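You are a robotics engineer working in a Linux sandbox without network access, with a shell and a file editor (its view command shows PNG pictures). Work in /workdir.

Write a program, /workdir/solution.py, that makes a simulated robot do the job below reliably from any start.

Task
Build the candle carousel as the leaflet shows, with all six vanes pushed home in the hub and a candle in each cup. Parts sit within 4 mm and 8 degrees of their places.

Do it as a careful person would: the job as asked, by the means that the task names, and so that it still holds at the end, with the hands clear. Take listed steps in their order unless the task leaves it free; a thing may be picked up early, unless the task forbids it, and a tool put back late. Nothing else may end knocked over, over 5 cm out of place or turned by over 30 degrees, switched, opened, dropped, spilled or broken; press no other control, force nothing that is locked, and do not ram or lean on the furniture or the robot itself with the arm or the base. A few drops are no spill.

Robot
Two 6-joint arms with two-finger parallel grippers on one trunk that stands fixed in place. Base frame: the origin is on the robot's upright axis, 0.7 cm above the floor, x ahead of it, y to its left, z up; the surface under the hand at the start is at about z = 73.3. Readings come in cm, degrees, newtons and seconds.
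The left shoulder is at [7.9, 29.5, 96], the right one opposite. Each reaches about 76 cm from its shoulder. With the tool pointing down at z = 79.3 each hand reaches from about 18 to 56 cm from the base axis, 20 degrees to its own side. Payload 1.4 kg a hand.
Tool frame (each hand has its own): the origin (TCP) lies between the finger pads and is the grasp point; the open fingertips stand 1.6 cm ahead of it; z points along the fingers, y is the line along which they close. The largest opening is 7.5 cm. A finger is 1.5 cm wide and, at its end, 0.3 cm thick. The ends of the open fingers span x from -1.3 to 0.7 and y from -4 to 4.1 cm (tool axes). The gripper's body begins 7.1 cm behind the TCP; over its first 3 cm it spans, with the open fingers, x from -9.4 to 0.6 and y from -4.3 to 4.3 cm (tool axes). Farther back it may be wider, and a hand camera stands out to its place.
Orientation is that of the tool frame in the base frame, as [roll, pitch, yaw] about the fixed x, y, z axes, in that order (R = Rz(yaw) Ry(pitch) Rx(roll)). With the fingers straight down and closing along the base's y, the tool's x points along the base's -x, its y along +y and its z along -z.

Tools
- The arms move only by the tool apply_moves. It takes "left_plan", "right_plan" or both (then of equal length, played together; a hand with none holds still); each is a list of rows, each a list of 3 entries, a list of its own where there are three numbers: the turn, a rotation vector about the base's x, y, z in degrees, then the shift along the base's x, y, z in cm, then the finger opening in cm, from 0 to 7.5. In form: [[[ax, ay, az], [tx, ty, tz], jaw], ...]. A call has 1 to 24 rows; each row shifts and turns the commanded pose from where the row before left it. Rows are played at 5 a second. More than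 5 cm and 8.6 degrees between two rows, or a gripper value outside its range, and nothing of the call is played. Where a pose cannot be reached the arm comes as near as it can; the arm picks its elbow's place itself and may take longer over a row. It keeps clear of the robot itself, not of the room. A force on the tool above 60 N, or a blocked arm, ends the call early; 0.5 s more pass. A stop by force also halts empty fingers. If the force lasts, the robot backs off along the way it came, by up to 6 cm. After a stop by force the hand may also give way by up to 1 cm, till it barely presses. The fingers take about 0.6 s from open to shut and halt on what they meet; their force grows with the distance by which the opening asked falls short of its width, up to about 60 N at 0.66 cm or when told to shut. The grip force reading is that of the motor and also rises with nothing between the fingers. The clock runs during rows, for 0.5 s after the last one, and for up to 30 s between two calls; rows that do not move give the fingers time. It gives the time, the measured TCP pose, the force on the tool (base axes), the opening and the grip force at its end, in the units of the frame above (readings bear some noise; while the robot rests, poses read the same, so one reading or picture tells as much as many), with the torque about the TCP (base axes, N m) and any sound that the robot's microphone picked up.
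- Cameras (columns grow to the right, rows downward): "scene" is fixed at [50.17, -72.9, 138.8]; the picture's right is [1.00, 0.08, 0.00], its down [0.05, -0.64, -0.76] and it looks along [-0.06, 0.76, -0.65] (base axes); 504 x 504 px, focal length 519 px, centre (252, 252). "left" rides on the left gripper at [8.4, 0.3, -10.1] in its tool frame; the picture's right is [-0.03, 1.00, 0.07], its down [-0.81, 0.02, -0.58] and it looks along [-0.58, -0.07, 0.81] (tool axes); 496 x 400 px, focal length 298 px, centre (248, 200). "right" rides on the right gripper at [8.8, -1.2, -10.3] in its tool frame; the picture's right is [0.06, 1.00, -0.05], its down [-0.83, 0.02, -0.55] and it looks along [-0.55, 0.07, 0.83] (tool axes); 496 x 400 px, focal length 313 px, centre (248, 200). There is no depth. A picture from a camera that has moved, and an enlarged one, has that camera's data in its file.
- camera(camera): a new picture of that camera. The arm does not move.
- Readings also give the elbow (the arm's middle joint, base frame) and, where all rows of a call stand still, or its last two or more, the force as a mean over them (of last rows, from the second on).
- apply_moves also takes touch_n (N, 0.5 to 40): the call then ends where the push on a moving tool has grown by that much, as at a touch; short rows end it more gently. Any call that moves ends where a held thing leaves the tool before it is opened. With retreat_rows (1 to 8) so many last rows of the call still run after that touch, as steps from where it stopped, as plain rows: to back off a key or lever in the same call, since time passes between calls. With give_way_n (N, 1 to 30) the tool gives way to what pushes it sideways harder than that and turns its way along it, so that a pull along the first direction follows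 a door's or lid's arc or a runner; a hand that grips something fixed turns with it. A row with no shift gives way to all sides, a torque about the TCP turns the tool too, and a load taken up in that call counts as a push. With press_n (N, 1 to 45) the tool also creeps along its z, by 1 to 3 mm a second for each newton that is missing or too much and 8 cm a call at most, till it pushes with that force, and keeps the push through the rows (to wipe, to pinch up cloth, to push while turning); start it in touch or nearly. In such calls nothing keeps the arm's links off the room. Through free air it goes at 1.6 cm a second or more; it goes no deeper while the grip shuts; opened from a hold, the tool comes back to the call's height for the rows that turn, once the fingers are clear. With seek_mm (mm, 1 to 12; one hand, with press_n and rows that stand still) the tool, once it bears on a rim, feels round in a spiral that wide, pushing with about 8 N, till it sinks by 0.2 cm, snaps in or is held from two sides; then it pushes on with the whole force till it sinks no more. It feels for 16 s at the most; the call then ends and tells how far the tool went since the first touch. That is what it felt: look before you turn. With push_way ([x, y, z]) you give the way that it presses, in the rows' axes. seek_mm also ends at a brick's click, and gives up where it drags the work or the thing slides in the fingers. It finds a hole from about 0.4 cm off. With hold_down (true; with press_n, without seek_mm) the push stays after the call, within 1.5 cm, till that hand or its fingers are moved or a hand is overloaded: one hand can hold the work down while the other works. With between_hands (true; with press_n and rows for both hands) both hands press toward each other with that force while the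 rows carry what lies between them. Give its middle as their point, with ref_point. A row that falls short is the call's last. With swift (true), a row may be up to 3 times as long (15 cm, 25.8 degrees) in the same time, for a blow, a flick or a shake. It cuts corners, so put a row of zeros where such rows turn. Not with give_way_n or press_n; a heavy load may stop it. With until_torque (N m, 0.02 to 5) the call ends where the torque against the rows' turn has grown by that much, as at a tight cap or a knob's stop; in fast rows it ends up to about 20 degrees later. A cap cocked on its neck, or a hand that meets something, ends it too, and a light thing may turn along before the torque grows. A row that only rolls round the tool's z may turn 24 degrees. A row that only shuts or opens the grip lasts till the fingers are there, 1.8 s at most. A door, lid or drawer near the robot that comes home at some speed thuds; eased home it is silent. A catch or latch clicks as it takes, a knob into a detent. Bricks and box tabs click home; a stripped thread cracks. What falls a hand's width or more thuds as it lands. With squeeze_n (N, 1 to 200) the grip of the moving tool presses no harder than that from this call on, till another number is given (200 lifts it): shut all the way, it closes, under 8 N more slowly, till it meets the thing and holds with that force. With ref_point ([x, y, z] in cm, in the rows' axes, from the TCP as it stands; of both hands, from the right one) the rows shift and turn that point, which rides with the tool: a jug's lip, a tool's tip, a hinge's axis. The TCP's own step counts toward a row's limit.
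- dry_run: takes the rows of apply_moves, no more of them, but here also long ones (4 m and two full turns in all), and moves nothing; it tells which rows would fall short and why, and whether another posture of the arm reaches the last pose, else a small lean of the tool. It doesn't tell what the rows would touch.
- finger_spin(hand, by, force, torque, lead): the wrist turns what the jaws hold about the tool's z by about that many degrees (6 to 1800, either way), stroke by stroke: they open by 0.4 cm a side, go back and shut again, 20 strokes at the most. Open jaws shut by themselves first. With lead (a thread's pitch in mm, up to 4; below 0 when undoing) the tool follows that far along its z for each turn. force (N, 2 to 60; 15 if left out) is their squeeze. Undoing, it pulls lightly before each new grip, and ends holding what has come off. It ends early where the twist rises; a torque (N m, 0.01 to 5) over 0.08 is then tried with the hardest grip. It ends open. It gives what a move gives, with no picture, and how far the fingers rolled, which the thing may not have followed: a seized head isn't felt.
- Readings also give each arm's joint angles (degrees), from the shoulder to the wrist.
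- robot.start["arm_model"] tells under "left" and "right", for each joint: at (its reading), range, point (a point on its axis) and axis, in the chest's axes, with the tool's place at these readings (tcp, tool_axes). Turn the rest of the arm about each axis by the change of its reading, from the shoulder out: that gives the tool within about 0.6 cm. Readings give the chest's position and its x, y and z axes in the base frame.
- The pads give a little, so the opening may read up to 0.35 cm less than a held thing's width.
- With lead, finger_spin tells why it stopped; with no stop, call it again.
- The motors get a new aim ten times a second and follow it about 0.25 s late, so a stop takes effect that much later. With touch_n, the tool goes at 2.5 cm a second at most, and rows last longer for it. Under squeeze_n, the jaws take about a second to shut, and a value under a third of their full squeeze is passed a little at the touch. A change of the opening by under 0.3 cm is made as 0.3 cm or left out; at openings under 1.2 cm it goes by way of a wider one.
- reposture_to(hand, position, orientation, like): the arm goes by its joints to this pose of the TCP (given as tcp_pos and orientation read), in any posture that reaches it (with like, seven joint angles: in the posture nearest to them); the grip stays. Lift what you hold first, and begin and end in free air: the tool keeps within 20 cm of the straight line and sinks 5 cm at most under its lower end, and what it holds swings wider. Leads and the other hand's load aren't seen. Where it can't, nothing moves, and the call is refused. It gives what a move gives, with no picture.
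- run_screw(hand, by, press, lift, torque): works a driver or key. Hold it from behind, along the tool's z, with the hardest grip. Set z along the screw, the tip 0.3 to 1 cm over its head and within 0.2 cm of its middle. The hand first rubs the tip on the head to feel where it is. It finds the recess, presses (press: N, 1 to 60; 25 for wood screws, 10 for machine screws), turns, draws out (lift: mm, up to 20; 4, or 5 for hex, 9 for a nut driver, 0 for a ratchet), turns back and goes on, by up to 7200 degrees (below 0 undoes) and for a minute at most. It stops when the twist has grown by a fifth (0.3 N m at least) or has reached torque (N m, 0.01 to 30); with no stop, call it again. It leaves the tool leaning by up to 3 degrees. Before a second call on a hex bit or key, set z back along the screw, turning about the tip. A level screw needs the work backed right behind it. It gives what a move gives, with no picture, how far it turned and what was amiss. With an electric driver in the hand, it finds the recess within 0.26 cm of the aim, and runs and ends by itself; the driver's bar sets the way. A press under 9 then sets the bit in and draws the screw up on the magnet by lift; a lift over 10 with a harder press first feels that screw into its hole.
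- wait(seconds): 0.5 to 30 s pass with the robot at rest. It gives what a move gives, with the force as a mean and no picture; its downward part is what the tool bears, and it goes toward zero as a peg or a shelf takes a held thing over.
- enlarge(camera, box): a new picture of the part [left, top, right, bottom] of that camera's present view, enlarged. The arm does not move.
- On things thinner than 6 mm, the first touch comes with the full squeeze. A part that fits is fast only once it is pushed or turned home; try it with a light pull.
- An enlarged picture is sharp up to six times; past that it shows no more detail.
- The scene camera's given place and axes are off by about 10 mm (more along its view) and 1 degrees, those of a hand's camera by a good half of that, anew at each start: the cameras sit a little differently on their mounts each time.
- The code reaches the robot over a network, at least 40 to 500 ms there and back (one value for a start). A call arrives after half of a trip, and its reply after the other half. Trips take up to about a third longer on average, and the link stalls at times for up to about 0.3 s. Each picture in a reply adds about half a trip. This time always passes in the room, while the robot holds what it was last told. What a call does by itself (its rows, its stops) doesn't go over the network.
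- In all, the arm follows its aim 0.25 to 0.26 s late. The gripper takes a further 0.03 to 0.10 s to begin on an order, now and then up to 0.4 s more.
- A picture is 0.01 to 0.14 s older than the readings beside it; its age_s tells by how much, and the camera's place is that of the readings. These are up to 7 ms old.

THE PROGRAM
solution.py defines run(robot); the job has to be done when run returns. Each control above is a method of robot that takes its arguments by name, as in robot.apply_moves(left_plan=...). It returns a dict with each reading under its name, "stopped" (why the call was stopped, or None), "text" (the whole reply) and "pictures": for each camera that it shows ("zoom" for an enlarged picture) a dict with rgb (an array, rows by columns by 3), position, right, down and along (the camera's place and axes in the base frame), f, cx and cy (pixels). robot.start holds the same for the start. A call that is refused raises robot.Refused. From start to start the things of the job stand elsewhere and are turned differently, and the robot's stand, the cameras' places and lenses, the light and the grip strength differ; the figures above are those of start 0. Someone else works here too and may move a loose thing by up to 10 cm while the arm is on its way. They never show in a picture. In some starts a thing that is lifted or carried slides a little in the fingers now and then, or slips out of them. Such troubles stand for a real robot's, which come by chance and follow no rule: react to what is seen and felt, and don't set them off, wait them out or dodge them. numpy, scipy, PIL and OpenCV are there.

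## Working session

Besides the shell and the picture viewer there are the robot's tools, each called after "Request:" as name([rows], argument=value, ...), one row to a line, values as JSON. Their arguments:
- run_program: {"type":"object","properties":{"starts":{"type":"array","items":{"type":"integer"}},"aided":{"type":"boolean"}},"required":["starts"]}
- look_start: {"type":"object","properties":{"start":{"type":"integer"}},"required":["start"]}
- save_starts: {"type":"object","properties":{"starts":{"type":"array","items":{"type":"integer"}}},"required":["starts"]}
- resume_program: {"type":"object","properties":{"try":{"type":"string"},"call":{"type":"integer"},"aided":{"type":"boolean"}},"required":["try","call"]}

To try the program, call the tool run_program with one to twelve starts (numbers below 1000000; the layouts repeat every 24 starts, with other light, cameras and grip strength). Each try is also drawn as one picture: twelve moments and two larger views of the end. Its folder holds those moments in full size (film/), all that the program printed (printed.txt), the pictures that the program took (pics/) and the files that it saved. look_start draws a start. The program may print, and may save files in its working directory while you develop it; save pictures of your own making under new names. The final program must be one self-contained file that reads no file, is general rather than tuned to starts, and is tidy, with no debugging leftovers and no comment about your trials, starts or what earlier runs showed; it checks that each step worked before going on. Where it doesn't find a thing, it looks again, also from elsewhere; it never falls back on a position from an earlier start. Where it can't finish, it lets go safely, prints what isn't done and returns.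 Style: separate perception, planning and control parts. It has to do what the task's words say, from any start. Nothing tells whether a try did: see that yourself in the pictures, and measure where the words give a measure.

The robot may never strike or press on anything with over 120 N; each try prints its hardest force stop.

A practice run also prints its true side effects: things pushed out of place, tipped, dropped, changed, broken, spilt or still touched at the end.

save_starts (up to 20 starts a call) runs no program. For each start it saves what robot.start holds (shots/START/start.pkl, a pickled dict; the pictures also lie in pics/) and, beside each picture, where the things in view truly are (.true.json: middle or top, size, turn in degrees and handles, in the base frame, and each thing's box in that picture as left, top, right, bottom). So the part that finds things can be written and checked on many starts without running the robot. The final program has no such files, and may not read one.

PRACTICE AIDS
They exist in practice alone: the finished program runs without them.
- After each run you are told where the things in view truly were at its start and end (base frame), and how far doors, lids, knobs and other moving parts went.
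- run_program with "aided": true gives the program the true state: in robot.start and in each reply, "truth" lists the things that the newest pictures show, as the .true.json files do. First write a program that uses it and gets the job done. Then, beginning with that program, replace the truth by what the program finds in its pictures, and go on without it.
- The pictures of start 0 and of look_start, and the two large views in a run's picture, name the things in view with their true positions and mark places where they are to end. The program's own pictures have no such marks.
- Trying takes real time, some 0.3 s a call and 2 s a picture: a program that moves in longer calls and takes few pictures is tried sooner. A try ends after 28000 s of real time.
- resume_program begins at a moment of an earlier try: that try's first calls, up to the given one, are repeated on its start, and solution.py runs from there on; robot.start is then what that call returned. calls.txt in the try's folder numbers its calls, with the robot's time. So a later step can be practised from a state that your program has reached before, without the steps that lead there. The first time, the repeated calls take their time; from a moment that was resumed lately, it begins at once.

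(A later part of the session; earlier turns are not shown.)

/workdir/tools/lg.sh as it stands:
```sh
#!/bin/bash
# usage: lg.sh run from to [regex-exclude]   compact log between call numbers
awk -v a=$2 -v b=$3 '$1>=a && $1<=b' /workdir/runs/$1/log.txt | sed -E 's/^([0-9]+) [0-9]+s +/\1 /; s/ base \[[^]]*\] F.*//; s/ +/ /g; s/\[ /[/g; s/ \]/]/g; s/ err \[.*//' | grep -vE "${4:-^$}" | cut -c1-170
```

```bash
cd /workdir && cat src/i_tasks.py
```

```text
def spins(axis, step):
    return np.array([turn(angle * axis) for angle in range(0, 360, step)])


# The turns of a part that leave it just as well in its seat.
ROUND = spins(Z, 12)
SYMMETRIES = {"turntable": ROUND, "candle": ROUND, "post": ROUND, "hub": ROUND,
              "bridge": spins(Z, 180), "vane": spins(X, 180)}


@dataclass(eq=False)
class Seat:
    """Where a part belongs, at unit size: its pose on the host, how deep it goes in, the way in
    (in the part's axes), the kind of part that locks it there, and how far it can sway."""
    kind: str
    host: str
    local: np.ndarray
    depth: float
    way: np.ndarray
    lock: str = None
    sway: float = 0.03
    part: Frame = None
    presses: int = 0
    done: bool = False

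    def home(self, world):
        return world.the(self.host).pose @ pose(self.local[:3, :3], world.scale * self.local[:3, 3])

    def direction(self, world):
        return self.home(world)[:3, :3] @ self.way

    def nearest(self, world, place):
        """Of the equally good poses in the seat, the one turned least from the given pose."""
        symmetries = SYMMETRIES[self.kind]
        homes = self.home(world) @ symmetries
        home = homes[length(rotvec(inverse(homes) @ place)).argmin()]
        return spun_like(home, place) if symmetries is ROUND else home

    def errors(self, world, part):
        """How far a part is short of home, how far beside the way in, and how far askew."""
        error, way = gap(part.pose, self.nearest(world, part.pose)), self.direction(world)
        return np.array([error[:3] @ way, length(np.cross(error[:3], way)), length(error[3:])])

    def engages(self, world, part):
        return np.all(np.abs(self.errors(world, part)) < (min(self.depth, 1.3) - 0.2, 1.2, 15))

    def holds(self, world):
        return np.all(self.errors(world, self.part) < (0.3, 0.3 + 2 * self.sway, 7))

    def judge(self, world):
        """Note whether the part is home; one that yields to no more pressing is left as it is."""
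        self.done = self.holds(world) or (self.presses > 2 and self.engages(world, self.part))

    def vacate(self):
        self.part, self.presses, self.done = None, 0, False

    def confine(self, world):
        """Take into the estimate that a part in the seat can only slide along its way in."""
        host, way = world.the(self.host), self.local[:3, :3] @ self.way
        across = np.eye(3) - np.outer(way, way)
        weights = block_diag(across / self.sway, across / 2.5)
        slopes = weights @ np.c_[np.eye(6), np.r_[-self.local[:3, 3], 0, 0, 0]]
        error = gap(*inverse(host.pose) @ [self.part.pose, self.nearest(world, self.part.pose)])
        world.belief.absorb(self.part, host, slopes.T @ slopes, slopes.T @ weights @ error)


def leaflet():
    """The seats in the order of the leaflet."""
    foot = PLATE_TOP - POST_SHOULDERS[0]
    return [
        Seat("turntable", "base", shift(z=TURNTABLE_REST), PIN_TOP - TURNTABLE_REST, -Z, "bridge"),
        *(Seat("candle", "base", shift(*cup + CUP_FLOOR * Z), CUP_TOP - CUP_FLOOR, -Z)
          for cup in CUPS[[3, 1, 2, 0]]),
        *(Seat("post", "base", shift(x, 0, foot), POST_SHOULDERS[0], -Z, "bridge")
          for x in (POST_SPACING, -POST_SPACING)),
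        Seat("bridge", "base", shift(z=foot + POST_SHOULDERS[1]), 5.5, -Z, "hub", 0.4),
        Seat("hub", "turntable", shift(z=SHAFT_TOP - HUB_BORE), HUB_BORE, -Z, "vane"),
        *(Seat("vane", "hub", side @ shift(HUB_FLAT - TENON, 0, HUB_THICKNESS / 2), TENON, -X)
          for side in spins(Z, 60)),
    ]


@dataclass(eq=False)
class Hold:
    """A way to pinch a part: the spot, the width there, how far the fingertips may reach past it,
    and the tool's least, best and greatest tilt. Unless `facing` turns it, the tool comes from
    above and closes along y. A hold with `sides` of its own is not fit for seating the part."""
    spot: tuple
    width: float
    depths: tuple
    tilts: tuple
    cost: float = 0.0
    facing: np.ndarray = None
    sides: np.ndarray = None

    def grasps(self, kind, scale, plays=(2.2,)):
        least, best, most = self.tilts
        for depth, tilt in itertools.product(self.depths, range(least, most + 1, 5)):
            pinch = np.array([0.1 - 0.36 * depth, 0, 1.68 - 0.93 * depth])
            local = (SYMMETRIES[kind] if self.sides is None else self.sides) @ (
                pose(self.facing, scale * np.array(self.spot)) @ pointing(0, 0, tilt) @ shift(*-pinch))
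            cost = (self.cost + min(((tilt - best) / 30)**2, abs(tilt - best) / 30)
                    + 4 * (max(self.depths) - depth))
            for play in plays:
                yield Grasp(self, local, pinch, scale * self.width, play, cost + 2 * (2.2 / play - 1))


@dataclass(eq=False)
class Grasp:
    """The tool's pose in a part's frame (a stack of poses until one is chosen), the pinched point
    of the tool, the width there, and by how much more the fingers are open before."""
    hold: Hold
    local: np.ndarray
    pinch: np.ndarray
    width: float
    play: float
    cost: float

    @property
    def opening(self):
        return min(self.width + self.play, 7.5)


LOW = (0.2, 0.45, 0.9)
HOLDS = {
    "turntable": [Hold((0, 0, 15), 0.56, (1.2,), (-10, 20, 90)),
                  Hold((0, 0, 9), 1.44, (1.2,), (-110, 20, 110), 1)],
    "candle": [Hold((0, 0, 3.3), 1.74, (0.6, 1.2), (-60, 20, 70)),
               Hold((0, 0, 4.2), 1.74, (0.7,), (-70, 20, 70), 1.5),
               Hold((0, 0, 1), 1.74, (0.6,), (90, 180, 270), sides=ROUND)],
    "post": [Hold((0, 0, 13), 1.64, (0.6, 1.2), (-10, 20, 90)),
             Hold((0, 0, 8), 1.6, (0.6, 1.2), (-100, 20, 100), 2)],
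    "bridge": [*(Hold((x, 0, 0.55), 2.49, LOW[:2], (-10, 20, 45), cost)
                 for x, cost in ((0, 0), (-3.5, 1), (3.5, 2))),
               *(Hold((x, -0.4, 0.55), 1.15, (1.2,), (-20, 10, 40), 0, rot(90 * X) @ rot(yaw * Z))
                 for x in (-3.3, 3.3) for yaw in (0, 180))],
    "hub": [Hold((0, 0, 3.83), 1.56, (0.7,), (-100, 20, 100)),
            Hold((0, 0, 1.13), 5, (1.2,), (-180, 180, 180), 1, rot(30 * Z), spins(Z, 60))],
    "vane": [Hold((9.4, 0, 0), 0.12, (1.2,), (5, 15, 25), 0, rot(117 * X) @ rot(90 * Y)),
             *(Hold((x, 0, 0), 1.25, LOW, tilts, cost, rot(yaw * Z), spins(X, 15))
               for x, yaw, tilts, cost in (
                   (2.3, 180, (-25, 5, 60), 0), (1.8, 180, (-25, 5, 45), 0.4),
                   (2.75, 180, (-25, 0, 60), 1), (3.2, 180, (-25, 0, 60), 5),
                   (2.3, 0, (10, 15, 60), 0.5), (1.8, 0, (-10, 15, 60), 0.8),
                   (2.75, 0, (30, 30, 60), 1)))],
}
# The mounted hub is steadied by two of its flats, between the vanes and near their plane.
STEADYING = Hold(1.05 * level(210) + 1.58 * Z, 5, (0.3,), (65, 65, 65), 0, rot(30 * Z), spins(Z, 60))
STROKES = (-14, 76)  # how far that hand can turn it in one go, backward and forward
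RELAY_COST, STAGING_COST, CLEARING_COST = 4.0, 7.0, 30.0


def staleness(world, tools):
    """A cost for tool poses like those that were already tried in vain for the present step."""
    cost = np.zeros(len(tools))
    for tried in world.tried:
        change = inverse(tried) @ tools
        cost += 2 * np.exp(-(length(change[:, :3, 3]) / 4)**2 - (length(rotvec(change)) / 25)**2)
    return cost


def overhead(tools):
    """The direction nearest to straight up that lies between the fingers."""
    return unit(Z - tools[..., 2, 1:2] * tools[..., :3, 1])


def plan_pick(space, part, grasp):
    """The cost of picking a part up with one of a stack of grasps, and the best of them."""
    world, arm, tools = space.world, space.arm, part.pose @ grasp.local
    cost = 12 * tools[:, 2, 1]**2 + arm.awkwardness(arm.joints_for(shift(z=5) @ tools)) / 4
    cost = np.where(cost < 5, cost + staleness(world, tools), np.inf)
    between_fingers = apply(inverse(world.board.pose) @ tools, hand_balls(0)[:20, :3])
    cost -= 15 * np.minimum(SHAPES["board"].distance(between_fingers / world.scale).min(1), 0)
    if part.kind == "vane":
        cost += 8 * (grasp.local[:, 1, 1] * grasp.local[:, 2, 1])**2  # across the stem's corners
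    strain = np.zeros(len(tools))
    for height in (0, 2.5, 5, 9):
        usable, above = np.isfinite(cost + strain), tools.copy()
        above[:, :3, 3] += height * overhead(tools)
        strain[usable] = np.maximum(strain[usable], space.strain(above[usable], 0.2) / (1 + height / 5))
    cost += strain
    return cost.min(), replace(grasp, local=grasp.local[cost.argmin()])


def plan_home(world, arm, part, grasp, seat):
    """The cost of seating a part from above with a grasp, and the part's best pose in the seat."""
    space = Space(world, arm, grasp.width + 1.2, None, [part])
    homes = seat.home(world) @ SYMMETRIES[part.kind]
    tools, cost = homes @ grasp.local, np.zeros(len(homes))
    least = 0.2 if part.parent is arm.tool else 0.6
    for stage in (shift(z=seat.depth + 1.5) @ tools, tools, tools @ shift(z=-4)):
        usable = np.isfinite(cost)
        cost[usable] = np.maximum(cost[usable], 1.5 * space.strain(stage[usable], least))
    return cost.min(), homes[(cost + staleness(world, tools)).argmin()]


@dataclass
class Station:
    """Tool poses for pushing a vane in: where its hand waits, and where the other holds the hub;
    and the heading of the socket between them."""
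    standby: np.ndarray
    steady: np.ndarray
    facing: float


def plan_station(world, arm, grasp):
    """The cost of pushing a vane home with a grasp, and the station at which both arms' joints
    give least under that push."""
    holder, centre = world.other(arm), world.the("hub").pose[:3, 3]
    steadying = next(STEADYING.grasps("hub", world.scale)).local[0 if arm.outward < 0 else -1]
    socket = world.scale * np.array([HUB_FLAT, 0, HUB_THICKNESS / 2])
    best = np.inf, None
    for facing, twin in itertools.product(arm.outward * np.arange(90, 166, 5), SYMMETRIES["vane"]):
        hub = pose(rot(facing * Z), centre)
        pushing, steady = hub @ shift(*socket) @ twin @ grasp.local, hub @ steadying
        standby, cost = shift(*4 * level(facing) + 5 * Z) @ pushing, 0.0
        for each, tool in ((arm, pushing), (arm, standby), (holder, steady)):
            q = each.joints_for(tool)
            give = deflection(each, q, apply(inverse(tool) @ hub, socket), 40 * level(facing))
            cost += each.awkwardness(q) / 2 + (np.abs(give).max() / 20)**4
        approaches = [turn(holder.outward * angle * Z, centre) @ steady @ shift(z=-5) for angle in STROKES]
        cost += holder.awkwardness(holder.joints_for(np.array(approaches))).max() / 2
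        cost += 0.3 * (pushing[2, 0] < 0)
        if cost < best[0]:
            best = cost, Station(standby, steady, facing)
    return best


def plan_stroke(world, holder, station, seats):
    """The grasp on the hub and the turn toward the station that bring one of the seats round to
    it, or else nearer; and that seat, if any."""
    hub, grasp = world.the("hub"), next(STEADYING.grasps("hub", world.scale))
    strokes = []
    for local in grasp.local:
        angle = wrap(heading(station.steady[:3, 1]) - heading((hub.pose @ local)[:3, 1]))
        if STROKES[0] < -holder.outward * angle < STROKES[1]:
            come = [seat for seat in seats
                    if abs(wrap(heading(-seat.direction(world)) + angle - station.facing)) < 20]
            strokes.append((replace(grasp, local=local), angle, next(iter(come), None)))
    return min(strokes, key=lambda stroke: abs(stroke[1]) if stroke[2] else 360 - abs(stroke[1]))


def plan_meeting(world, giver, part, given, grasp, margin):
    """Where one hand, holding a part as `given`, can pass it to the other with a margin between
    them: the giver's posture and the taker's grasp, or None."""
    taker, height = world.other(giver), world.board.pose[2, 3]
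    sides = grasp.local[::len(grasp.local) // 10 + 1]
    own, other = giver.hand(given.opening), taker.hand(grasp.opening)
    sides = sides[spacing(apply(given.local, own[:, :3]), own[:, 3],
                          apply(sides, other[:, :3]), other[:, 3]) > margin]
    if not len(sides):
        return None
    places = np.array([shift(*at) for at in block((28, 36, 44), range(-24, 25, 12), (13, 22, 32))])
    tools = np.vstack(places[:, None] @ [
        pointing(height * Z, -giver.outward * yaw, tilt) @ turn(spin * Z)
        for yaw, tilt, spin in block(range(0, 121, 30), (15, 35, 55, 80), range(0, 360, 20))])
    q = giver.joints_for(tools)
    tools, q = tools[giver.room(q) > 10], q[giver.room(q) > 10]
    p, back = (taker.joints_for(tools[:, None] @ inverse(given.local) @ sides @ shift(z=-step))
               for step in (0, 5))
    cost = giver.awkwardness(q) + travel(q - giver.q) / 40 + (tools[:, 2, 3] - height) / 15
    cost = (cost + staleness(world, tools))[:, None] + np.maximum(taker.awkwardness(p), taker.awkwardness(back))
    cost += travel(p - taker.q) / 40
    order = np.argsort(cost.ravel())[:min(np.isfinite(cost).sum(), 1500)]
    i, k = np.unravel_index(order, cost.shape)
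    apart = np.flatnonzero(spacing(*giver.guard(q[i]), *taker.guard(p[i, k])) > 3.5)
    spaces = Space(world, giver, given.opening, None), Space(world, taker, grasp.opening, None, [part])
    for n in apart[:300]:
        postures = q[i[n], None], np.array([p[i[n], k[n]], back[i[n], k[n]]])
        if all(space.clearance(some).min() > 2 for space, some in zip(spaces, postures)):
            return q[i[n]], replace(grasp, local=sides[k[n]])
    return None


@dataclass
class Fetch:
    """Which hand takes which part how, and the grasps with which the other is to take it over.
    A staged part is only put down: where the other hand reaches it, or out of the way."""
    cost: float
    part: Frame
    arm: Arm
    grasp: Grasp
    relay: Grasp = None
    staged: bool = False


def cheapest(options):
    """The best plan. Each option yields ever higher bounds on its cost, and at last its plan."""
    queue = [(next(option), n, option) for n, option in enumerate(options)]
    heapq.heapify(queue)
    while queue and np.isfinite(queue[0][0]):
        _, n, option = queue[0]
        outcome = next(option)
        if not np.isscalar(outcome):
            return outcome
        heapq.heapreplace(queue, (outcome, n, option))
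    return None


def plan_fetch(world, parts, seat):
    """The cheapest way to get one of the parts into a hand that can seat it, or None."""
    vanes = seat.kind == "vane"
    spaces = cache(lambda arm, opening: Space(world, arm, opening, None))
    picks = cache(lambda arm, part, grasp: plan_pick(spaces(arm, grasp.opening), part, grasp))
    urgency = cache(lambda part: vanes * overhang(world, part.pose[:3, 3]))

    def seating(arm, part, grasp):
        if vanes:
            return plan_station(world, arm, grasp)[0]
        return plan_home(world, arm, part, grasp, seat)[0]

    @cache
    def taking_over(arm, grasp):
        return seating(arm, parts[0], replace(grasp, local=grasp.local[0]))

    def option(part, arm, grasp, relay):
        held = part.parent is arm.tool
        cost = grasp.cost + (RELAY_COST + relay.cost if relay else 0) - urgency(part)
        yield cost
        if relay:
            cost += taking_over(world.other(arm), relay)
            yield cost
        if not held:
            more, grasp = picks(arm, part, grasp)
            cost += more
            yield cost
        if not relay:
            cost += seating(arm, part, grasp)
        elif not plan_meeting(world, arm, part, grasp, relay, 1.0):
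            yield cost + 3
            cost += 3 if plan_meeting(world, arm, part, grasp, relay, 0.3) else np.inf
        yield cost
        yield Fetch(cost, part, arm, grasp, relay)

    def moving(part, arm, grasp, cost):
        # A post is put down lying, which takes a grasp from its side.
        cost += grasp.cost + 10 * (part.kind == "post") * abs(grasp.local[0, 2, 2])
        yield cost
        more, grasp = picks(arm, part, grasp)
        yield cost + more
        yield Fetch(cost + more, part, arm, grasp, staged=True)

    def staging(part, arm, grasp):
        cost = STAGING_COST * (2 if vanes else 1) - urgency(part)
        yield cost
        yield from moving(part, arm, grasp,
                          cost + min(taking_over(world.other(arm), relay) for relay in relays))

    starts = [(part, arm, replace(arm.grasp, local=inverse(part.local)))
              for part in parts for arm in world.arms if part.parent is arm.tool]
    starts = starts or [start for part in parts for start in pickings(world, part)]
    relays = [grasp for hold in HOLDS[seat.kind] if hold.sides is None and not seat.part
              for grasp in hold.grasps(seat.kind, world.scale) if grasp.cost < 3]
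    options = [option(part, arm, grasp, relay) for part, arm, grasp in starts
               for relay in relays + [None] * (grasp.hold.sides is None)]
    options += [staging(part, arm, grasp) for part, arm, grasp in starts
                if part.parent is world.board
                and (vanes or remoteness(world.other(arm), world.middle(part)) > 3)]
    for part, other in itertools.product(parts, world.loose()):
        apart = length((world.middle(part) - world.middle(other))[:2])
        if part.parent is world.board and other not in parts and apart < 10:
            options += [moving(*start, CLEARING_COST + apart) for start in pickings(world, other)]
    return cheapest(options)


def pickings(world, part):
    """All ways for either arm to take hold of a part that lies about."""
    return [(part, arm, grasp) for hold in HOLDS[part.kind]
            for grasp in hold.grasps(part.kind, world.scale, (2.2, 1.3, 0.7)) for arm in world.arms]


def remoteness(arm, points):
    """By how much points on the board lie beyond an arm's easy reach."""
    return np.maximum(length((points - arm.kinematics.shoulder)[..., :2]) - 52, 0)


def overhang(world, points):
    """How much mounted vanes will hinder a hand at points on the board."""
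    return 2.5 * np.maximum(25 - length((points - world.base.pose[:3, 3])[..., :2]), 0)


def plan_rest(world, arm, part):
    """A tool pose that sets a held part on a free place of the board, where it is easily taken."""
    space, shape = Space(world, arm, arm.opening + 1.5, None), SHAPES[part.kind]
    spots = apply(world.board.pose, block(range(-32, 33, 3), (-14, -10, -6, -2), (0.1,)))
    unfit = np.maximum(shape.radius + 3 - space.tree.query(spots)[0], 0) + remoteness(arm, spots) / 2
    unfit += (overhang(world, spots) if part.kind == "vane" else remoteness(world.other(arm), spots)) / 2
    twins = SYMMETRIES[part.kind][::len(SYMMETRIES[part.kind]) // 8 + 1]
    tools, costs = [], []
    for yaw, lean in block(range(0, 360, 30), (0, -25, -45, 90)):
        rotation = rot(yaw * Z) @ rot((lean + 90 * (part.kind == "post")) * Y)
        foot = world.scale * np.r_[(rotation @ shape.middle)[:2], (shape.corners @ rotation[2]).min()]
        for twin, n in itertools.product(twins, np.argsort(unfit)[:10]):
            tools.append(pose(rotation, spots[n] - foot) @ twin @ inverse(part.local))
            costs.append(abs(lean) / 5 + unfit[n])
    costs += space.strain(np.array(tools), 0.3)
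    if not np.isfinite(costs.min()):
        raise Trouble(f"there is no place to put the {part.kind} down")
    return tools[costs.argmin()]
```

```bash
cd /workdir && cat src/h_eyes.py; cat src/g_world.py
```

```text
def turns(yaws, *tilts):
    return [rot(yaw * Z) @ rot(tilt) for yaw in yaws for tilt in tilts or [0 * Z]]


@dataclass
class Looks:
    """How to search for a kind of part: a point of it, its paint there, and how it may lie."""
    count: int
    least: float
    anchor: tuple
    paint: int
    usual: list
    fallen: list


LOOKS = {
    "base": Looks(1, 0.6, (0, 0, PLATE_TOP), PLAIN, turns(range(-180, 0, 6)), []),
    "turntable": Looks(1, 0.6, (0, -2.8, 1.5), WHITE, turns(range(0, 360, 25)),
                       turns(range(0, 360, 8), 104 * X, -104 * X)),
    "post": Looks(2, 0.6, (0, 0, 8), RED, turns([0]), turns(range(0, 180, 5), 90 * Y)),
    "hub": Looks(1, 0.7, (1.7, 0, 1.8), RED, turns(range(0, 360, 50)),
                 turns(range(0, 360, 15), -90 * Y, -133 * Y)),
    "bridge": Looks(1, 0.7, (3, 0, 0.6), GREEN, turns(np.arange(0, 360, 8)),
                    turns(np.arange(0, 360, 8), 90 * X)),
    "vane": Looks(6, 0.66, (8, 0, 0), WOOD, turns(range(0, 360, 8), -5 * X, -35 * X), []),
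    "candle": Looks(4, 0.8, (0, 0, 2.8), WAX, turns([0]), turns(range(0, 360, 15), 90 * Y)),
}
TABLE_HEIGHT = 73.3  # as told; only the first guess for the cameras
WORK_AREA = block((16, 76), (-58, 66), (TABLE_HEIGHT, TABLE_HEIGHT + 15))
FIT_NOISE = np.diag([0.015, 0.015, 0.05, 0.25, 0.25, 0.15, 0.002])**2


def surroundings(points, margin):
    return np.vstack([points + margin * way for way in (X, -X, Y, -Y, Z, -Z)])


class Eyes:
    """Takes pictures and brings what they show into the world's estimate."""

    def __init__(self, robot, world):
        self.robot, self.world = robot, world
        self.lenses = {name: View(picture) for name, picture in robot.start["pictures"].items()}

    def _enlarged(self, camera, corner, size):
        box = [int(v) for v in (*corner, *(corner + size))]
        return self.robot.enlarge(camera=camera.kind, box=box)["pictures"]["zoom"]

    def _frame(self, camera, points):
        """Corner and size of the part of a camera's picture that holds the points."""
        lens = self.lenses[camera.kind]
        pixels = np.clip(lens.pixels(apply(inverse(camera.pose), points)), 0, lens.size)
        size = 2 * np.round(lens.size / 2 * np.clip((np.ptp(pixels, axis=0) / lens.size).max(),
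                                                    1 / 6, 1))
        corner = np.round((pixels.min(0) + pixels.max(0) - size) / 2)
        return np.clip(corner, 0, lens.size - size), size

    def snap(self, camera, points=None):
        """A picture of all that a camera sees, or enlarged on some points of the room."""
        whole = np.zeros(2), self.lenses[camera.kind].size
        return View(self._enlarged(camera, *(whole if points is None
                                             else self._frame(camera, points))))

    def panorama(self):
        """The fixed camera's view of the work area, joined from four enlarged pictures."""
        camera = self.world.overview
        corner, size = self._frame(camera, WORK_AREA)
        tiles = [[self._enlarged(camera, corner + size / 2 * (column, row), size / 2)
                  for column in range(2)] for row in range(2)]
        rgb = np.vstack([np.hstack([tile["rgb"] for tile in row]) for row in tiles])
        return View({**tiles[0][0], "rgb": rgb})

    def cover(self, camera, target=None):
        """A test of which points before a camera are hidden by anything but the target."""
        world, into_camera = self.world, inverse(camera.pose)
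        bodies = [(*world.model(frame), into_camera @ frame.pose,
                   0.02 if frame.kind != "tool" else 0.1 if frame is camera.parent else 0.25)
                  for frame in world.parts + [arm.tool for arm in world.arms] if frame is not target]
        balls = np.vstack([np.c_[apply(into_camera, centres), radii][radii > 3]
                           for centres, radii in (arm.balls(arm.q, arm.opening) for arm in world.arms
                                                  if camera is not arm.camera)])

        def behind(points, centres, radii):
            along = np.clip(unit(points) @ centres.T, 0, length(points)[:, None])
            return length(along[..., None] * unit(points)[:, None] - centres) < radii

        def hidden(points):
            covered = behind(points, balls[:, :3], balls[:, 3]).any(1)
            for shape, scale, place, grow in bodies:
                middle = apply(place, [scale * shape.middle])
                near = ~covered & behind(points, middle, scale * shape.radius + grow)[:, 0]
                if near.any():
                    inward = inverse(place)
                    covered[near] = shape.hides(apply(inward, points[near]) / scale,
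                                                inward[:3, 3] / scale, grow)
            return covered

        return hidden

    def _matcher(self, view, camera, part):
        shape, scale = self.world.model(part)
        relative, spread = self.world.belief.relation(part, camera)
        return Matcher(view, shape, relative, scale, spread, self.cover(camera, part))

    def _fit(self, view, camera, part):
        fit = self._matcher(view, camera, part).best()
        return fit if fit and fit.support >= (12 if part.parent is camera.parent else 25) else None

    def _accept(self, camera, part, fit):
        self.world.belief.absorb(part, camera, fit.information, fit.pull, FIT_NOISE)

    def match(self, view, camera, part, strays=False, least=0.5):
        """True if the view shows the part, False if it should but doesn't, None if it can't."""
        fit = self._fit(view, camera, part)
        if fit is None:
            return None
        if strays and (fit.merit < 0.7 or fit.surprise > 22) and self.regain(
                view, camera, part, [part.pose], max(fit.merit + 0.12, 0.66)):
            return True
        if fit.merit > least:
            self._accept(camera, part, fit)
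            return True
        return False if fit.merit <= 0.5 else None

    def regain(self, view, camera, part, places, least=0.62, doubt=None):
        """Seek a part about other poses in the room, and keep the best one if it is convincing.
        For a held part, which is mostly hidden, the earlier poses are favoured."""
        belief, held = self.world.belief, part.parent.kind == "tool"
        if doubt is None:
            doubt = (0.7, 0.7, 0.7, 8, 8, 8) if held else resting_doubt(part.kind)
        spread, best = belief.spread, (None, part.local, belief.spread)
        for place in places:
            if least < (0.92 if held else 1):
                part.local, belief.spread = inverse(part.parent.pose) @ place, spread.copy()
                belief.loosen(part, doubt, apply(part.local, SHAPES[part.kind].middle))
                fit = self._fit(view, camera, part)
                if fit and fit.credit > least:
                    least, best = fit.credit + 0.07 * held, (fit, part.local, belief.spread)
        fit, part.local, belief.spread = best
        if fit:
            self._accept(camera, part, fit)
        return fit is not None

    def look(self, camera, *parts, margin=1.5, least=0.5):
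        """Take one picture of the parts and tell for each whether it was seen."""
        shown = [self.world.points(part, self._matcher(self.lenses[camera.kind], camera, part)
                                   .visible(np.zeros(7), 100)[0]) for part in parts]
        if max(map(len, shown)) < 12:
            return [None] * len(parts)
        view = self.snap(camera, surroundings(np.vstack(shown), margin))
        unfixed = camera.parent, self.world.board
        return [self.match(view, camera, part, part.parent in unfixed, least) for part in parts]

    def locate_camera(self, arm, views):
        """Find how the camera sits on the hand, from views of the fingers at several openings."""
        belief = self.world.belief

        def matcher(view, opening):
            relative, spread = belief.relation(arm.tool, arm.camera)
            return Matcher(view, hand_shape(opening), relative, 1.0, spread)

        shifts = block(*[np.arange(-2.7, 2.7, 0.14)] * 3)
        shifts = shifts[length(shifts) < 2.8]
        score = sum(matcher(view.halved, opening).scores(shifts) for view, opening in views)
        belief.fade(arm.camera, arm.camera.local @ shift(*-shifts[score.argmax()]),
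                    (0.3, 0.3, 0.3, 0.5, 0.5, 0.5))
        for view, opening in views:
            fit = matcher(view, opening).best()
            if fit and fit.merit > 0.5:
                self._accept(arm.camera, arm.tool, fit)

    def guesses(self, view, camera, kind, rotations, hidden):
        """Poses in the room at which the view roughly shows such a part, the likeliest first."""
        world, looks, shape = self.world, LOOKS[kind], SHAPES[kind]
        eye, axes, scale = camera.pose[:3, 3], camera.pose[:3, :3], world.scale
        floor = world.board.pose[2, 3] if world.board else TABLE_HEIGHT + BOARD_THICKNESS
        rays = view.rays(view.seeds(looks.paint, 1 + (kind in ("base", "vane")), 5)) @ axes.T
        rays, found = rays[unit(rays)[:, 2] < -0.3], []

        @lru_cache
        def cells(height):
            spots = eye + rays * (height - eye[2]) / rays[:, 2:]
            spots = spots[np.all((spots > WORK_AREA[0]) & (spots < WORK_AREA[-1]), 1)]
            spots = spots[~hidden((spots - eye) @ axes)] if len(spots) else spots
            cell = np.round(spots[:, :2] / (0.3 * (eye[2] - floor))) @ (1, 1000)
            return [spots[cell == key] for key in np.unique(cell)]

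        for rotation in rotations:
            anchor = scale * rotation @ looks.anchor
            height = floor + anchor[2] - scale * (shape.corners @ rotation[2]).min()
            for spots in cells(round(height, 1)):
                guess = inverse(camera.pose) @ pose(rotation, spots.mean(0) - anchor)
                score = Matcher(view, shape, guess, scale, np.eye(7)).scores(
                    (spots - spots.mean(0)) @ axes)
                for _ in range(min(looks.count, 3) if len(rotations) > 1 else 8):
                    best = score.argmax()
                    found.append((score[best], pose(rotation, spots[best] - anchor)))
                    score[length(spots - spots[best]) < 1.5] = 0
        return [place for score, place in sorted(found, key=lambda f: -f[0]) if score > 0.1]

    def search(self, view, camera, kind, rotations, strict=True):
        """Fits of parts of a kind anywhere in a view, the best first."""
        world, shape = self.world, SHAPES[kind]
        hidden = self.cover(camera, world.base)
        root = np.zeros((7, 7))
        root[:6, :6] = carry(np.zeros(3), camera.pose[:3, :3].T) * resting_doubt(kind)
        root[6, 6] = np.sqrt(world.belief.spread[0, 0])
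        tried, fits = [], []
        for place in self.guesses(view.halved, camera, kind, rotations, hidden):
            middle = apply(place, shape.middle)
            if len(tried) < 6 + 4 * LOOKS[kind].count and sum(
                    length(middle - other) < 1.5 for other in tried) < 2:
                tried.append(middle)
                matcher = Matcher(view, shape, inverse(camera.pose) @ place, world.scale,
                                  root @ root.T, hidden)
                fits += filter(None, [matcher.refine(np.zeros(7), (5, 3, 3))])
        fits = sorted((fit for fit in fits if fit.credit > strict * LOOKS[kind].least),
                      key=lambda fit: -fit.credit)
        middles = np.array([apply(fit.relative, shape.middle) for fit in fits])
        return [fit for i, fit in enumerate(fits) if np.all(length(middles[:i] - middles[i]) > 1)]

    def missing(self):
        return [kind for kind, looks in LOOKS.items() if len(self.world.of_kind(kind)) < looks.count]

    def discover(self, view, camera):
        """Add to the world those missing parts that a view shows."""
        world = self.world
        for fallen, (kind, looks) in itertools.product((False, True), LOOKS.items()):
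            if kind not in self.missing() or not (world.board or kind == "base"):
                continue
            for fit in self.search(view, camera, kind, looks.fallen if fallen else looks.usual):
                if kind in self.missing() and self._unexplained(camera, kind, fit):
                    part = self._enter(kind, camera.pose @ fit.relative)
                    self.match(view, camera, part)
                    self.vet(camera, part)

    def review(self, camera, seek=True):
        """Check the loose parts against all that a camera sees, and seek the missing ones there."""
        world = self.world
        view = self.panorama() if camera is world.overview else self.snap(camera)
        for part in world.of_kind("base") + world.loose():
            if self.match(view, camera, part) is False:
                self.vet(camera, part)
        if seek:
            self.discover(view, camera)
        if world.board:
            self.match(view, camera, world.board)

    def vet(self, camera, part):
        """Forget a loose part unless an enlarged picture bears it out, one way round or the other."""
        world, middle = self.world, self.world.middle(part)
        view = self.snap(camera, surroundings(world.points(part, SHAPES[part.kind].corners), 1.5))
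        if part is world.base:
            self.match(view, camera, part)
        elif not self.regain(view, camera, part, [part.pose, turn(180 * Z, middle) @ part.pose],
                             LOOKS[part.kind].least) or world.sunken(part):
            world.forget(part)

    def find_in_hand(self, arm, part, camera):
        """Whether a camera sees the part in an arm's fingers, be it swung round in them."""
        swings = sorted(range(-90, 91, 15), key=abs)
        places = [part.pose @ turn(angle * X) for angle in swings[:9] if part.kind == "vane"]
        places += [arm.tool.pose @ turn(angle * Y, arm.grasp.pinch) @ part.local for angle in swings]
        places += [part.pose @ shift(*step) for step in surroundings(np.zeros(3), 1.8)]
        return self.regain(self.snap(camera), camera, part, places)

    def find_turns(self, view, camera):
        """Find how far the turntable and the hub with its vanes have turned in the carousel."""
        world = self.world
        for kind, period in (("turntable", 120), ("hub", 60)):
            for part in [part for part in world.of_kind(kind) if part.parent in world.parts]:
                places = [part.pose @ turn(angle * Z) for angle in range(-period // 2, period // 2, 10)]
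                self.regain(view, camera, part, places, doubt=(0.1, 0.1, 0.1, 0.5, 0.5, 6))
        vanes = [vane for vane in world.of_kind("vane") if vane.parent.kind == "hub"]
        if vanes:
            hub = vanes[0].parent

            def merit(local):
                hub.local = local
                fits = [self._fit(view, camera, vane) for vane in vanes]
                return sum(fit.merit if fit else 0.5 for fit in fits)

            hub.local = max([hub.local @ turn(angle * Z) for angle in range(0, 360, 60)], key=merit)

    def find_board(self):
        """Follow the board, with all that lies on it, if it has slid on the table."""
        world, view = self.world, self.snap(self.world.overview, WORK_AREA)
        if self.match(view, world.overview, world.board) is False:
            spread = world.belief.spread.copy()
            world.belief.loosen(world.board, (1.5, 1.5, 0, 0, 0, 1.5))
            if not self.match(view, world.overview, world.board, least=0.65):
                world.belief.spread = spread

    def find_base(self, camera):
        """Whether a camera sees the base, be it in another place."""
        world = self.world
        seen = self.look(camera, world.base)[0]
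        if seen is False:
            view = self.snap(camera, world.points(world.base, block((-23, 23), (-23, 23), (0,))))
            places = [camera.pose @ fit.relative
                      for fit in self.search(view, camera, "base", LOOKS["base"].usual, False)[:3]]
            return bool(places) and self.regain(view, camera, world.base, places)
        return seen

    def _unexplained(self, camera, kind, fit):
        """Whether a fit lies on pixels that no known part accounts for."""
        shape = SHAPES[kind]
        inner = self.world.scale * (shape.middle + 0.8 * (shape.cloud[::3] - shape.middle))
        return self.cover(camera, self.world.base)(2 * apply(fit.relative, inner)).mean() < 0.6

    def _enter(self, kind, place):
        world = self.world
        doubt = resting_doubt(kind)
        if world.board is None:
            level_place = pose(rot(heading(place[:3, 0]) * Z), place[:3, 3])
            world.board = world.belief.add(Frame("board", None, level_place),
                                           (5, 5, 1.5, 0.1, 0.1, 5))
            doubt = (0.3, 0.3, 0.01, 0.01, 0.01, 1)
        part = Frame(kind, world.board, inverse(world.board.pose) @ place)
        world.parts.append(world.belief.add(part, doubt))
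        if kind == "base":
            world.base = part
        return part


def resting_doubt(kind):
    """How far the pose of a part that lies about may be from a rough guess."""
    tilt = {"vane": 12, "bridge": 8, "base": 0.1}.get(kind, 2)
    return np.array([0.7, 0.7, 0.7, tilt, tilt, 6])


class Arm:
    """What is known of one arm: its readings, its frames and the room that it takes up."""

    SIGNS = {"left": (-1, 1, 1, 1, 1, -1), "right": (1, 1, 1, 1, -1, 1)}
    PLAY = np.array([0.15, 0.09, 0.03, 0, 0, 0])
    STIFFNESS = np.array([8000, 8000, 8000, 1000, 1000, 700]) * np.radians(1)**2
    SAG = (0.1, 0.1, 0.1, 0.25, 0.25, 0.25)

    def __init__(self, side, start, belief):
        self.side, self.belief = side, belief
        self.kinematics = Kinematics(start["arm_model"][side], np.array(start["chest position"]))
        self.q, self.opening = self._joints(start), start[f"{side}_grip_width"]
        self.outward = np.sign(self.kinematics.shoulder[1])
        self.flex = np.zeros(6)
        self.grasp = None
        stand = belief.add(Frame("stand", None, pose()), (0.7, 0.7, 0.7, 0.2, 0.2, 0))
        self.linkage = belief.add(Linkage(stand, self.kinematics, self.q), (1, 2, 2, 3, 2, 3))
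        self.tool = belief.add(Frame("tool", self.linkage, pose()), self.SAG)
        told = Rotation.from_euler("xyz", start[f"{side}_orientation"], degrees=True).as_matrix()
        mount = inverse(pose(told, start[f"{side}_tcp_pos"])) @ camera_pose(start["pictures"][side])
        self.camera = belief.add(Frame(side, self.tool, mount), (0.7, 0.7, 0.7, 0.5, 0.5, 0.5))

    def _joints(self, reply):
        angles = np.array(reply[f"{self.side}_joint angles"])[[0, 1, 3, 4, 5, 6]]
        return (angles - (0, 0, 0, 0, 90, 0)) * self.SIGNS[self.side]

    def read(self, reply):
        q = self._joints(reply)
        self.belief.fade(self.tool, pose(), self.SAG, np.exp(-0.03 - length(q - self.q) / 50))
        self.q, self.opening = q, reply[f"{self.side}_grip_width"]
        self.linkage.q = np.clip(self.linkage.q, q - self.flex - self.PLAY, q - self.flex + self.PLAY)
        self.linkage.correct(0)

    def tool_at(self, q):
        """Where the tool truly is at the given readings."""
        link = self.linkage
        return link.parent.pose @ self.kinematics.forward(q + link.offsets) @ self.tool.local

    def joints_for(self, tool):
        """The readings at which the tool truly has the given pose."""
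        link = self.linkage
        ideal = inverse(link.parent.pose) @ tool @ inverse(self.tool.local)
        return self.kinematics.solve(ideal) - link.offsets

    def room(self, q):
        """Degrees left before a joint's limit or the stretched elbow."""
        room = self.kinematics.room(q)
        return np.minimum(room.min(-1), (room[..., 2] - 8) / 2)

    def awkwardness(self, q):
        """A cost for each posture, infinite where it is out of reach."""
        room = self.room(q)
        cost = (np.maximum(14 - room, 0) / 7)**2 + (q[..., 4] / 70)**2 + (q[..., 5] / 150)**2
        return np.where(room > 3, cost, np.inf)

    def bearing(self, point):
        return heading(point - self.kinematics.shoulder)

    def hand(self, opening):
        """Balls (centre and radius) that stand for the gripper and its camera."""
        eye = self.camera.local[:3, 3]
        stalk = [(*at, 1.0) for at in spaced((0, 0, -11), eye, 2)]
        return np.vstack([hand_balls(round(opening, 1)), (*eye + (0.6, 0, -0.8), 1.8), *stalk])

    def balls(self, q, opening):
        """Centres and radii of balls that stand for the whole arm."""
        hand = self.hand(opening)
        joints = self.kinematics.chain(q + self.linkage.offsets)
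        links = [b + (a - b) * share for a, b, count in zip(joints, joints[1:], (7, 1, 7, 2, 1))
                 for share in np.arange(count) / count]
        centres = [apply(self.tool_at(q), hand[:, :3]),
                   apply(self.linkage.parent.pose, np.stack(links, -2))]
        return np.concatenate(centres, -2), np.r_[hand[:, 3], np.full(len(links), 4.5)]

    def guard(self, q):
        """Centres and radii of the zones that the robot itself keeps free of the other arm."""
        _, elbow, _, pitch, wrist, motor, tool = self.kinematics.chain(q)
        hand = apply(tool, [self.camera.local[:3, 3], (-4.4, 0, -10)])
        links = np.stack([elbow, (elbow + pitch) / 2, pitch, wrist, motor], -2)
        return np.concatenate([links, hand], -2), np.array([7, 7, 7.8, 5, 4.5, 2.5, 4.5])


def deflection(arm, q, point, force):
    """How far each joint must be led, in degrees, for a point of the tool to exert a force."""
    return arm.kinematics.jacobian(q + arm.linkage.offsets, point)[:3].T @ force / arm.STIFFNESS


def spacing(centres, radii, other_centres, other_radii):
    """The least gap between two sets of balls."""
    distances = length(centres[..., :, None, :] - other_centres[..., None, :, :])
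    return (distances - radii[:, None] - other_radii).min((-2, -1))


class World:
    """The arms, the fixed camera, the board and the parts whose places are known."""

    def __init__(self, start):
        self.belief = Belief()
        self.arms = [Arm(side, start, self.belief) for side in ("left", "right")]
        self.overview = self.belief.add(
            Frame("scene", None, camera_pose(start["pictures"]["scene"])), (1.3, 1.3, 1.8, 1, 1, 1))
        self.board = self.base = None
        self.parts = []
        self.tried = []

    @property
    def scale(self):
        return self.belief.scale

    def other(self, arm):
        return self.arms[arm is self.arms[0]]

    def of_kind(self, kind):
        return [part for part in self.parts if part.kind == kind]

    def the(self, kind):
        return self.of_kind(kind)[0]

    def loose(self, kind=None):
        """The parts that lie about."""
        return [part for part in self.parts
                if part.parent is self.board and part is not self.base and kind in (None, part.kind)]

    def forget(self, part):
        for child in [other for other in self.parts if other.parent is part]:
            self.forget(child)
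        self.parts.remove(part)
        self.belief.remove(part)

    def held_by(self, arm):
        return next((part for part in self.parts if part.parent is arm.tool), None)

    def model(self, frame):
        """The shape of a part or a tool, and its size."""
        for arm in self.arms:
            if frame is arm.tool:
                return hand_shape(round(arm.opening, 1)), 1.0
        return SHAPES[frame.kind], self.scale

    def points(self, frame, points):
        """Points of the unit-sized model, in the room."""
        return apply(frame.pose, self.model(frame)[1] * np.asarray(points))

    def middle(self, part):
        return self.points(part, SHAPES[part.kind].middle)

    def sunken(self, part):
        """Whether a part would lie within a cup, as when the cup's rim is taken for a candle."""
        middle = apply(inverse(self.base.pose), self.middle(part)) / self.scale
        return length((middle - CUPS)[:, :2]).min() < 1.5 and middle[2] < CUP_TOP + 0.6

    def screens(self, frame, spot, eyes):
        """For each eye, whether a part or a tool stands between it and a spot, or nearly so."""
        (shape, scale), inward = self.model(frame), inverse(frame.pose)
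        return shape.hides(apply(inward, eyes) / scale, apply(inward, spot) / scale, 0.6)
```

```bash
cd /workdir && tools/lg.sh 033_start18 585 740 "dry|apply|move" | head -150
```

```text
593 steer 10 False 2.1->2.8 [0.05 -0.01 0.77 -0.77 -1.36 -0.03]
594 see left turntable True q0.59 n154 s3 [-0.14 -0.01 0.08 -0.26 -0.63 0.03]
594 see left hub True q0.87 n233 s6 [0.02 0.06 0.08 -0.69 0.24 0.38]
595 see right turntable True q0.59 n288 s0 [0.01 -0.02 -0. 0.08 -0.11 0.05]
595 see right hub True q0.94 n262 s8 [-0.02 -0.08 0.09 0.53 -0.19 -0.53]
599 steer 4 True 1.3->1.0 [-0.01 -0. -1.09 -0.17 0.22 0.02]
601 glide left 1 [51.92 8.33 98.75] q [-26. 49. 32. 73. -1. 2.]
601 * hub at 0.25 [-0.04 0.06 0.25 0.73 0.75 0.02]
602 see left turntable True q0.61 n157 s3 [0.04 0.06 0.13 -0.27 -0.02 0.05]
602 see left hub True q0.88 n233 s2 [0.01 0.01 -0.01 0.13 0.16 0.23]
603 see right turntable True q0.60 n288 s0 [0.01 -0.01 0. 0. 0. 0.09]
603 see right hub True q0.94 n262 s5 [0. -0.06 0.06 0.35 -0.16 -0.39]
613 steer 10 False 2.5->5.4 [0.08 0.04 -4.92 2.66 2.56 0.38]
615 glide left 1 [51.63 8.58 97.83] q [-25. 57. 18. 82. -3. 3.]
615 * hub at -0.4 [-0.66 0.27 -0.7 0.44 4.48 -0.23]
618 see left turntable False q0.70 n240 s120 [0.61 1.02 1.22 -1.01 -0.29 0.42]
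618 regain left hub False from 0.16 
618 see left hub False q0.21 n223 s11 [-0.1 0.2 -0.12 2.12 -0.45 -0.39]
619 see right turntable False q0.11 n273 s3 [0.05 0.2 0.23 -0.6 -0.03 -0.31]
619 see right hub False q0.24 n247 s7 [-0.33 0.25 -0.02 -0.14 1.54 1.15]
620 regain right hub True from 0.21 [2.55 -1.64 2.32 -33.55 -58.41 -4.56]
621 see scene turntable False q0.20 n155 s1 [0.06 -0.1 0.02 0.21 0.33 0.37]
622 TROUBLE the hub or its seat is not where it should be ['step', 'fit_from_above', 'press_home', 'press', 'gauge', 'observe']
622 CHECKPOINT stock scale 0.9587
623 grip 3.1 3.12 0.0
625 glide left 1 [49.63 9.47 99.2] q [-26. 44. 39. 74. -2. 3.]
626 see left turntable True q0.71 n285 s19 [0.23 0.41 0.62 -1.14 -1.2 0.71]
626 see left hub False q0.12 n152 s6 [-0.1 -0.05 0.14 -0.97 -2.92 1.47]
627 see right turntable True q0.88 n289 s87 [0.25 0.04 0.07 -0.38 -1.34 3.84]
627 see right hub False q0.13 n271 s3 [-0.04 -0.19 0.05 -0.72 2.52 -0.24]
628 see scene turntable True q0.98 n139 s45 [0.14 -0.42 0.05 -0.16 0.03 1.36]
629 see scene board True q1.00 n242 s1 [-0.01 -0.01 -0. -0. -0.01 -0.02]
630 regain scene base True from 0.41 [-0.01 -0.01 -0.02 0. -0.02 5.19]
630 see scene base True q0.83 n142 s1 [0.01 0.01 0.01 -0.06 -1.21 -5.05]
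632 glide left 1 [39.76 23.4 103.22] q [-6. -0. 94. 58. -21. 37.]
633 see left base True q0.88 n252 s3 [0.05 0.15 0.02 0.22 -0.38 0.]
634 regain left turntable True from 0.87 [-0.08 0.07 0.11 -0.13 0.3 -5.79]
634 regain left hub False from 0.62 
634 see left turntable True q0.84 n332 s0 [-0. 0.02 -0.06 0. -0.01 0.01]
634 see left candle True q0.95 n37 s0 [-0.02 -0.07 0.03 -0.08 0.21 0.25]
634 see left candle True q0.92 n74 s0 [0. 0.01 -0.01 -0. -0.04 0.51]
634 see left candle True q0.96 n74 s0 [-0.01 0.02 -0.02 0.62 -0.08 -0.27]
634 see left candle True q0.89 n75 s0 [0.02 -0.04 0.01 -0.05 -0.22 0.22]
634 see left post True q0.97 n132 s3 [-0.02 0.06 -0.06 1.99 -0.23 -0.]
634 see left post True q0.95 n142 s3 [-0.04 0.03 0. 1.51 0.03 -0.09]
634 see left bridge True q0.97 n244 s0 [-0.06 0.04 0.12 0.21 -0.28 -0.2]
634 see left hub False q0.18 n308 s12 [-0.02 -0.75 0.23 -1.33 -5.59 -0.07]
636 glide right 1 [43.61 -9.34 101.95] q [24. 22. 70. 63. 19. -35.]
637 see right base True q0.88 n265 s4 [0. -0. 0.07 -0.03 0.52 -0.41]
638 regain right turntable True from 0.87 [0.03 -0.09 -0.07 0.31 0.06 0.26]
638 regain right hub False from 0.62 
638 see right turntable True q0.87 n284 s0 [0. 0.01 -0.03 -0.13 0.02 0.03]
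638 see right candle True q0.96 n72 s2 [-0.01 0.08 -0.03 0.36 -0.38 0.08]
638 see right candle True q0.85 n26 s2 [-0.01 0.07 -0.04 0.34 -1.14 -1.08]
638 see right candle True q0.96 n76 s9 [-0.05 -0.03 -0.03 0.53 -0.87 -1.47]
638 see right candle True q0.93 n72 s2 [0.04 0.06 -0.04 0.17 -0.3 0.21]
638 see right post True q0.90 n143 s2 [-0.02 0.03 0.02 0.06 0.2 -0.46]
638 see right post True q0.81 n108 s1 [-0.02 -0.05 0.04 -0.09 0.08 -0.16]
638 see right bridge True q0.95 n221 s1 [0.04 0.01 0.03 0.28 0.13 0.4]
638 see right hub False q0.14 n308 s1 [0.01 -0.16 0.09 1.14 -0.58 -0.18]
638 * turntable inspected [True, True] [0.06 0.05 0.18] [0. 0. 0. 0. -0. 0.]
638 * candle inspected [True, True] [-0.02 0. 1.01] [0. 0. 0. -0. -0. 0.]
638 * candle inspected [True, True] [0.1 0.01 2.89] [0. 0. 0. -0. 0. 0.]
638 * candle inspected [True, True] [0.06 0.03 2.8] [0. 0. 0. -0. 0. 0.]
638 * candle inspected [True, True] [0.02 0.04 0.28] [0. 0. 0. -0. 0. -0.]
638 * post inspected [True, True] [0.03 0.01 0.09] [0. 0. 0. -0. -0. -0.]
638 * post inspected [True, True] [0.02 0.02 0.24] [0. 0. 0. 0. 0. 0.]
638 * bridge inspected [True, True] [0.03 0.05 1.19] [0. 0. 0. -0. -0. -0.]
638 * hub inspected [False, False, False] [0.89 0. 32.1] [0. 0. 0. 0. -0. 0.]
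639 see left turntable True q0.84 n328 s1 [0.04 -0.02 -0.02 -0.14 -0.15 -0.07]
639 see left hub False q0.14 n312 s5 [-0.04 -0.59 0.22 -1.77 1.37 -1.58]
640 see right turntable True q0.89 n283 s1 [0. -0. -0.01 -0.09 0.07 0.07]
640 see right hub False q0.12 n310 s2 [0.02 -0.15 0.07 1.17 -0.53 -1.68]
641 see scene turntable True q0.97 n268 s4 [-0.02 0.11 0.09 -0.19 -0.08 -0.14]
641 see scene hub False q0.14 n189 s3 [-0.08 -0.07 -0.22 0.84 1.32 0.32]
641 * hub reinspected [False, False, False, False, False, False] [0.88 0. 18.62] [0. 0. 0. 0. -0. -0.]
641 FORGET hub [53.17 7.81 94.95]
645 see scene base True q0.73 n198 s1 [0.02 0. -0. 0.01 -0.02 -0.07]
645 see scene vane True q0.90 n244 s2 [-0.05 -0.01 -0.08 0.08 0.17 -0.05]
645 see scene vane True q0.80 n241 s8 [0.01 0.04 -0.01 -0.13 0.09 0.01]
645 see scene vane True q0.71 n152 s0 [0. -0. 0.01 0. -0. 0.04]
645 see scene hub True q0.95 n241 s0 [-0. -0. -0.15 -0.01 0.02 -0.01]
646 regain scene hub True [0.11 -0. -0.59 0.43 -0.39 0.56]
646 vet scene hub True [0.97, 0.27]
646 discover scene 16 missing []
646 see scene board True q0.96 n167 s1 [0. -0.01 0.01 -0.01 -0.02 -0.01]
646 CHECKPOINT before hub scale 0.9578
646 PLAN 17.6 right relay (0, 0, 3.83) 1.9s
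646 TAKE right hub [40.44 8.75 75.36] cost 4.9 tilt 38 yaw -65 [0. 0. 1.13] [-0.33 0. 0.56]
650 glide right 1 [37.97 8.35 81.72] q [36. 42. 102. 8. 28. 102.]
651 see right hub True q0.94 n222 s4 [0.26 -0.36 -0.68 0.93 0.28 0.16]
653 glide right 1 [38.98 9.2 79.29] q [36. 48. 98. 6. 28. 102.]
654 see right hub True q0.93 n222 s2 [-0.05 0.05 -0.01 -0.06 -0.18 0.1]
659 steer 5 False 1.3->1.1 [-0.04 -0. -0.53 0. 0.09 0.01]
661 glide right 1 [40.13 10.13 79.08] q [36. 50. 96. 3. 29. 101.]
666 steer 5 False 11.9->10.9 [-0.87 -0.65 -1.44 -1.59 4.29 -0.63]
667 regain right hub True from 0.37 [0.91 0.53 -0.04 -0.13 0.07 -0.8]
667 see right hub True q0.84 n215 s2 [0.89 -0.07 0.57 -0.48 -0.16 0.64]
667 CHECKPOINT stock scale 0.9578
669 glide right 1 [39.51 6.98 82.25] q [33. 42. 103. 6. 29. 98.]
670 see scene board True q0.93 n165 s1 [-0. -0.01 0. -0. -0.01 -0.02]
671 regain scene base False from 0.16 
671 see scene base False q0.17 n125 s2 [0.02 -0.02 0.02 -0.01 -0. 0.05]
672 regain scene base False from 0.16 
673 regain left base False from 0.49 
673 see left base False q0.66 n281 s42 [1.42 -0.27 -0.09 0.25 0.94 -0.42]
674 regain left base True from 0.49 [-1.54 12.91 1.25 -0.19 -0.18 -80.17]
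675 regain left turntable False from 0.56 
675 see left turntable False q0.06 n290 s1 [0.02 0.02 -0.09 0.19 -0.21 0.08]
675 see left candle True q0.98 n66 s1 [-0.02 -0.23 0.11 -0.42 0.04 0.08]
675 see left candle None q0.58 n19 s17 [-0.03 -0.14 0.18 2.13 6.61 2.85]
675 see left candle False q0.35 n38 s3 [0.01 0.06 -0.16 -0.95 -0.83 -1.55]
675 see left post False q0.18 n91 s3 [0.02 0.15 -0.05 1.92 0.11 0.8]
675 see left post False q0.02 n119 s1 [-0. -0.12 0.06 -0.84 -0.09 -0.44]
675 see left bridge False q0.16 n287 s4 [-0.24 0.36 0.21 -0.83 0.13 0.38]
679 glide right 1 [40.34 4.31 102.82] q [42. 36. 48. 68. 8. -14.]
680 regain right base False from 0.16 
680 see right base False q0.28 n261 s31 [-0.85 -0.99 -0.41 0.31 0.66 -0.95]
681 regain right base False from 0.16 
682 regain right turntable False from 0.16 
682 see right turntable False q0.10 n350 s7 [-0.58 0.16 -0.05 0.08 -0.81 -0.98]
682 see right candle True q0.97 n66 s26 [-0.94 -0.92 -0.2 -0.31 -0.55 2.13]
682 see right candle False q0.38 n91 s37 [-0.26 -0.57 -0.41 -1.65 -2.01 4.69]
682 see right candle False q0.01 n44 s0 [-0. 0.08 -0.04 0.13 0.01 -0.02]
682 see right candle False q0.10 n33 s3 [0.18 0. 0.03 0. -0.16 -1.36]
682 see right post False q0.08 n135 s9 [-0.01 0.34 -0.16 2.17 1.02 2.3]
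682 see right post False q0.48 n128 s11 [-0.33 0.08 -0.37 0.36 -0.79 1.]
682 see right bridge False q0.07 n247 s2 [0.14 0.33 0.08 0.33 0.24 -0.19]
682 * turntable inspected [False, False] [0.02 0. 0.12] [0. 0. 0. 0. 0. 0.]
682 * candle inspected [True, True] [-0.41 0.03 1.4] [0. 0. 0. 0. -0. 0.]
682 * candle inspected [None, False] [0.08 0. 2.] [0. 0. 0. 0. 0. -0.]
683 regain left base False from 0.67 
683 see left base True q0.69 n75 s7 [0.01 0.08 -0.16 -0.01 -0.47 0.37]
683 see left candle None q0.44 n20 s0 [0.02 -0.03 -0.01 -0.19 -0.2 -0.46]
684 regain right base False from 0.25 
684 see right base False q0.32 n249 s18 [-0.13 -0.25 -0.14 0.34 -0.61 0.64]
684 see right candle False q0.34 n84 s33 [-0.25 -0.47 -0.42 -1.42 -1.28 4.06]
685 regain scene base False from 0.14 
685 see scene base False q0.16 n134 s7 [-0.28 -0.08 -0.07 0.04 -0.1 -0.29]
685 see scene candle False q0.18 n72 s3 [-0.08 -0.07 -0.13 -0.36 2.18 -1.24]
685 * candle reinspected [None, False, None, False, False] [0.07 0. 1.21] [0. 0. 0. -0. -0. -0.]
685 FORGET candle [58.1 15.22 79.42]
685 * candle inspected [None, False] [0.07 0. 2.03] [0. 0. 0. 0. -0. -0.]
686 regain left base False from 0.61 
686 see left base True q0.62 n88 s3 [-0.02 0.02 -0.1 0.03 0.07 0.05]
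687 regain right base False from 0.26 
687 see right base False q0.34 n267 s20 [-0.15 -0.24 -0.16 0.31 -0.65 0.73]
687 see right candle False q0.00 n44 s0 [0. 0. -0. -0. 0. -0.]
688 regain scene base False from 0.13 
688 see scene base False q0.14 n154 s1 [0.01 0.13 0. -0.01 -0.01 -0.07]
```

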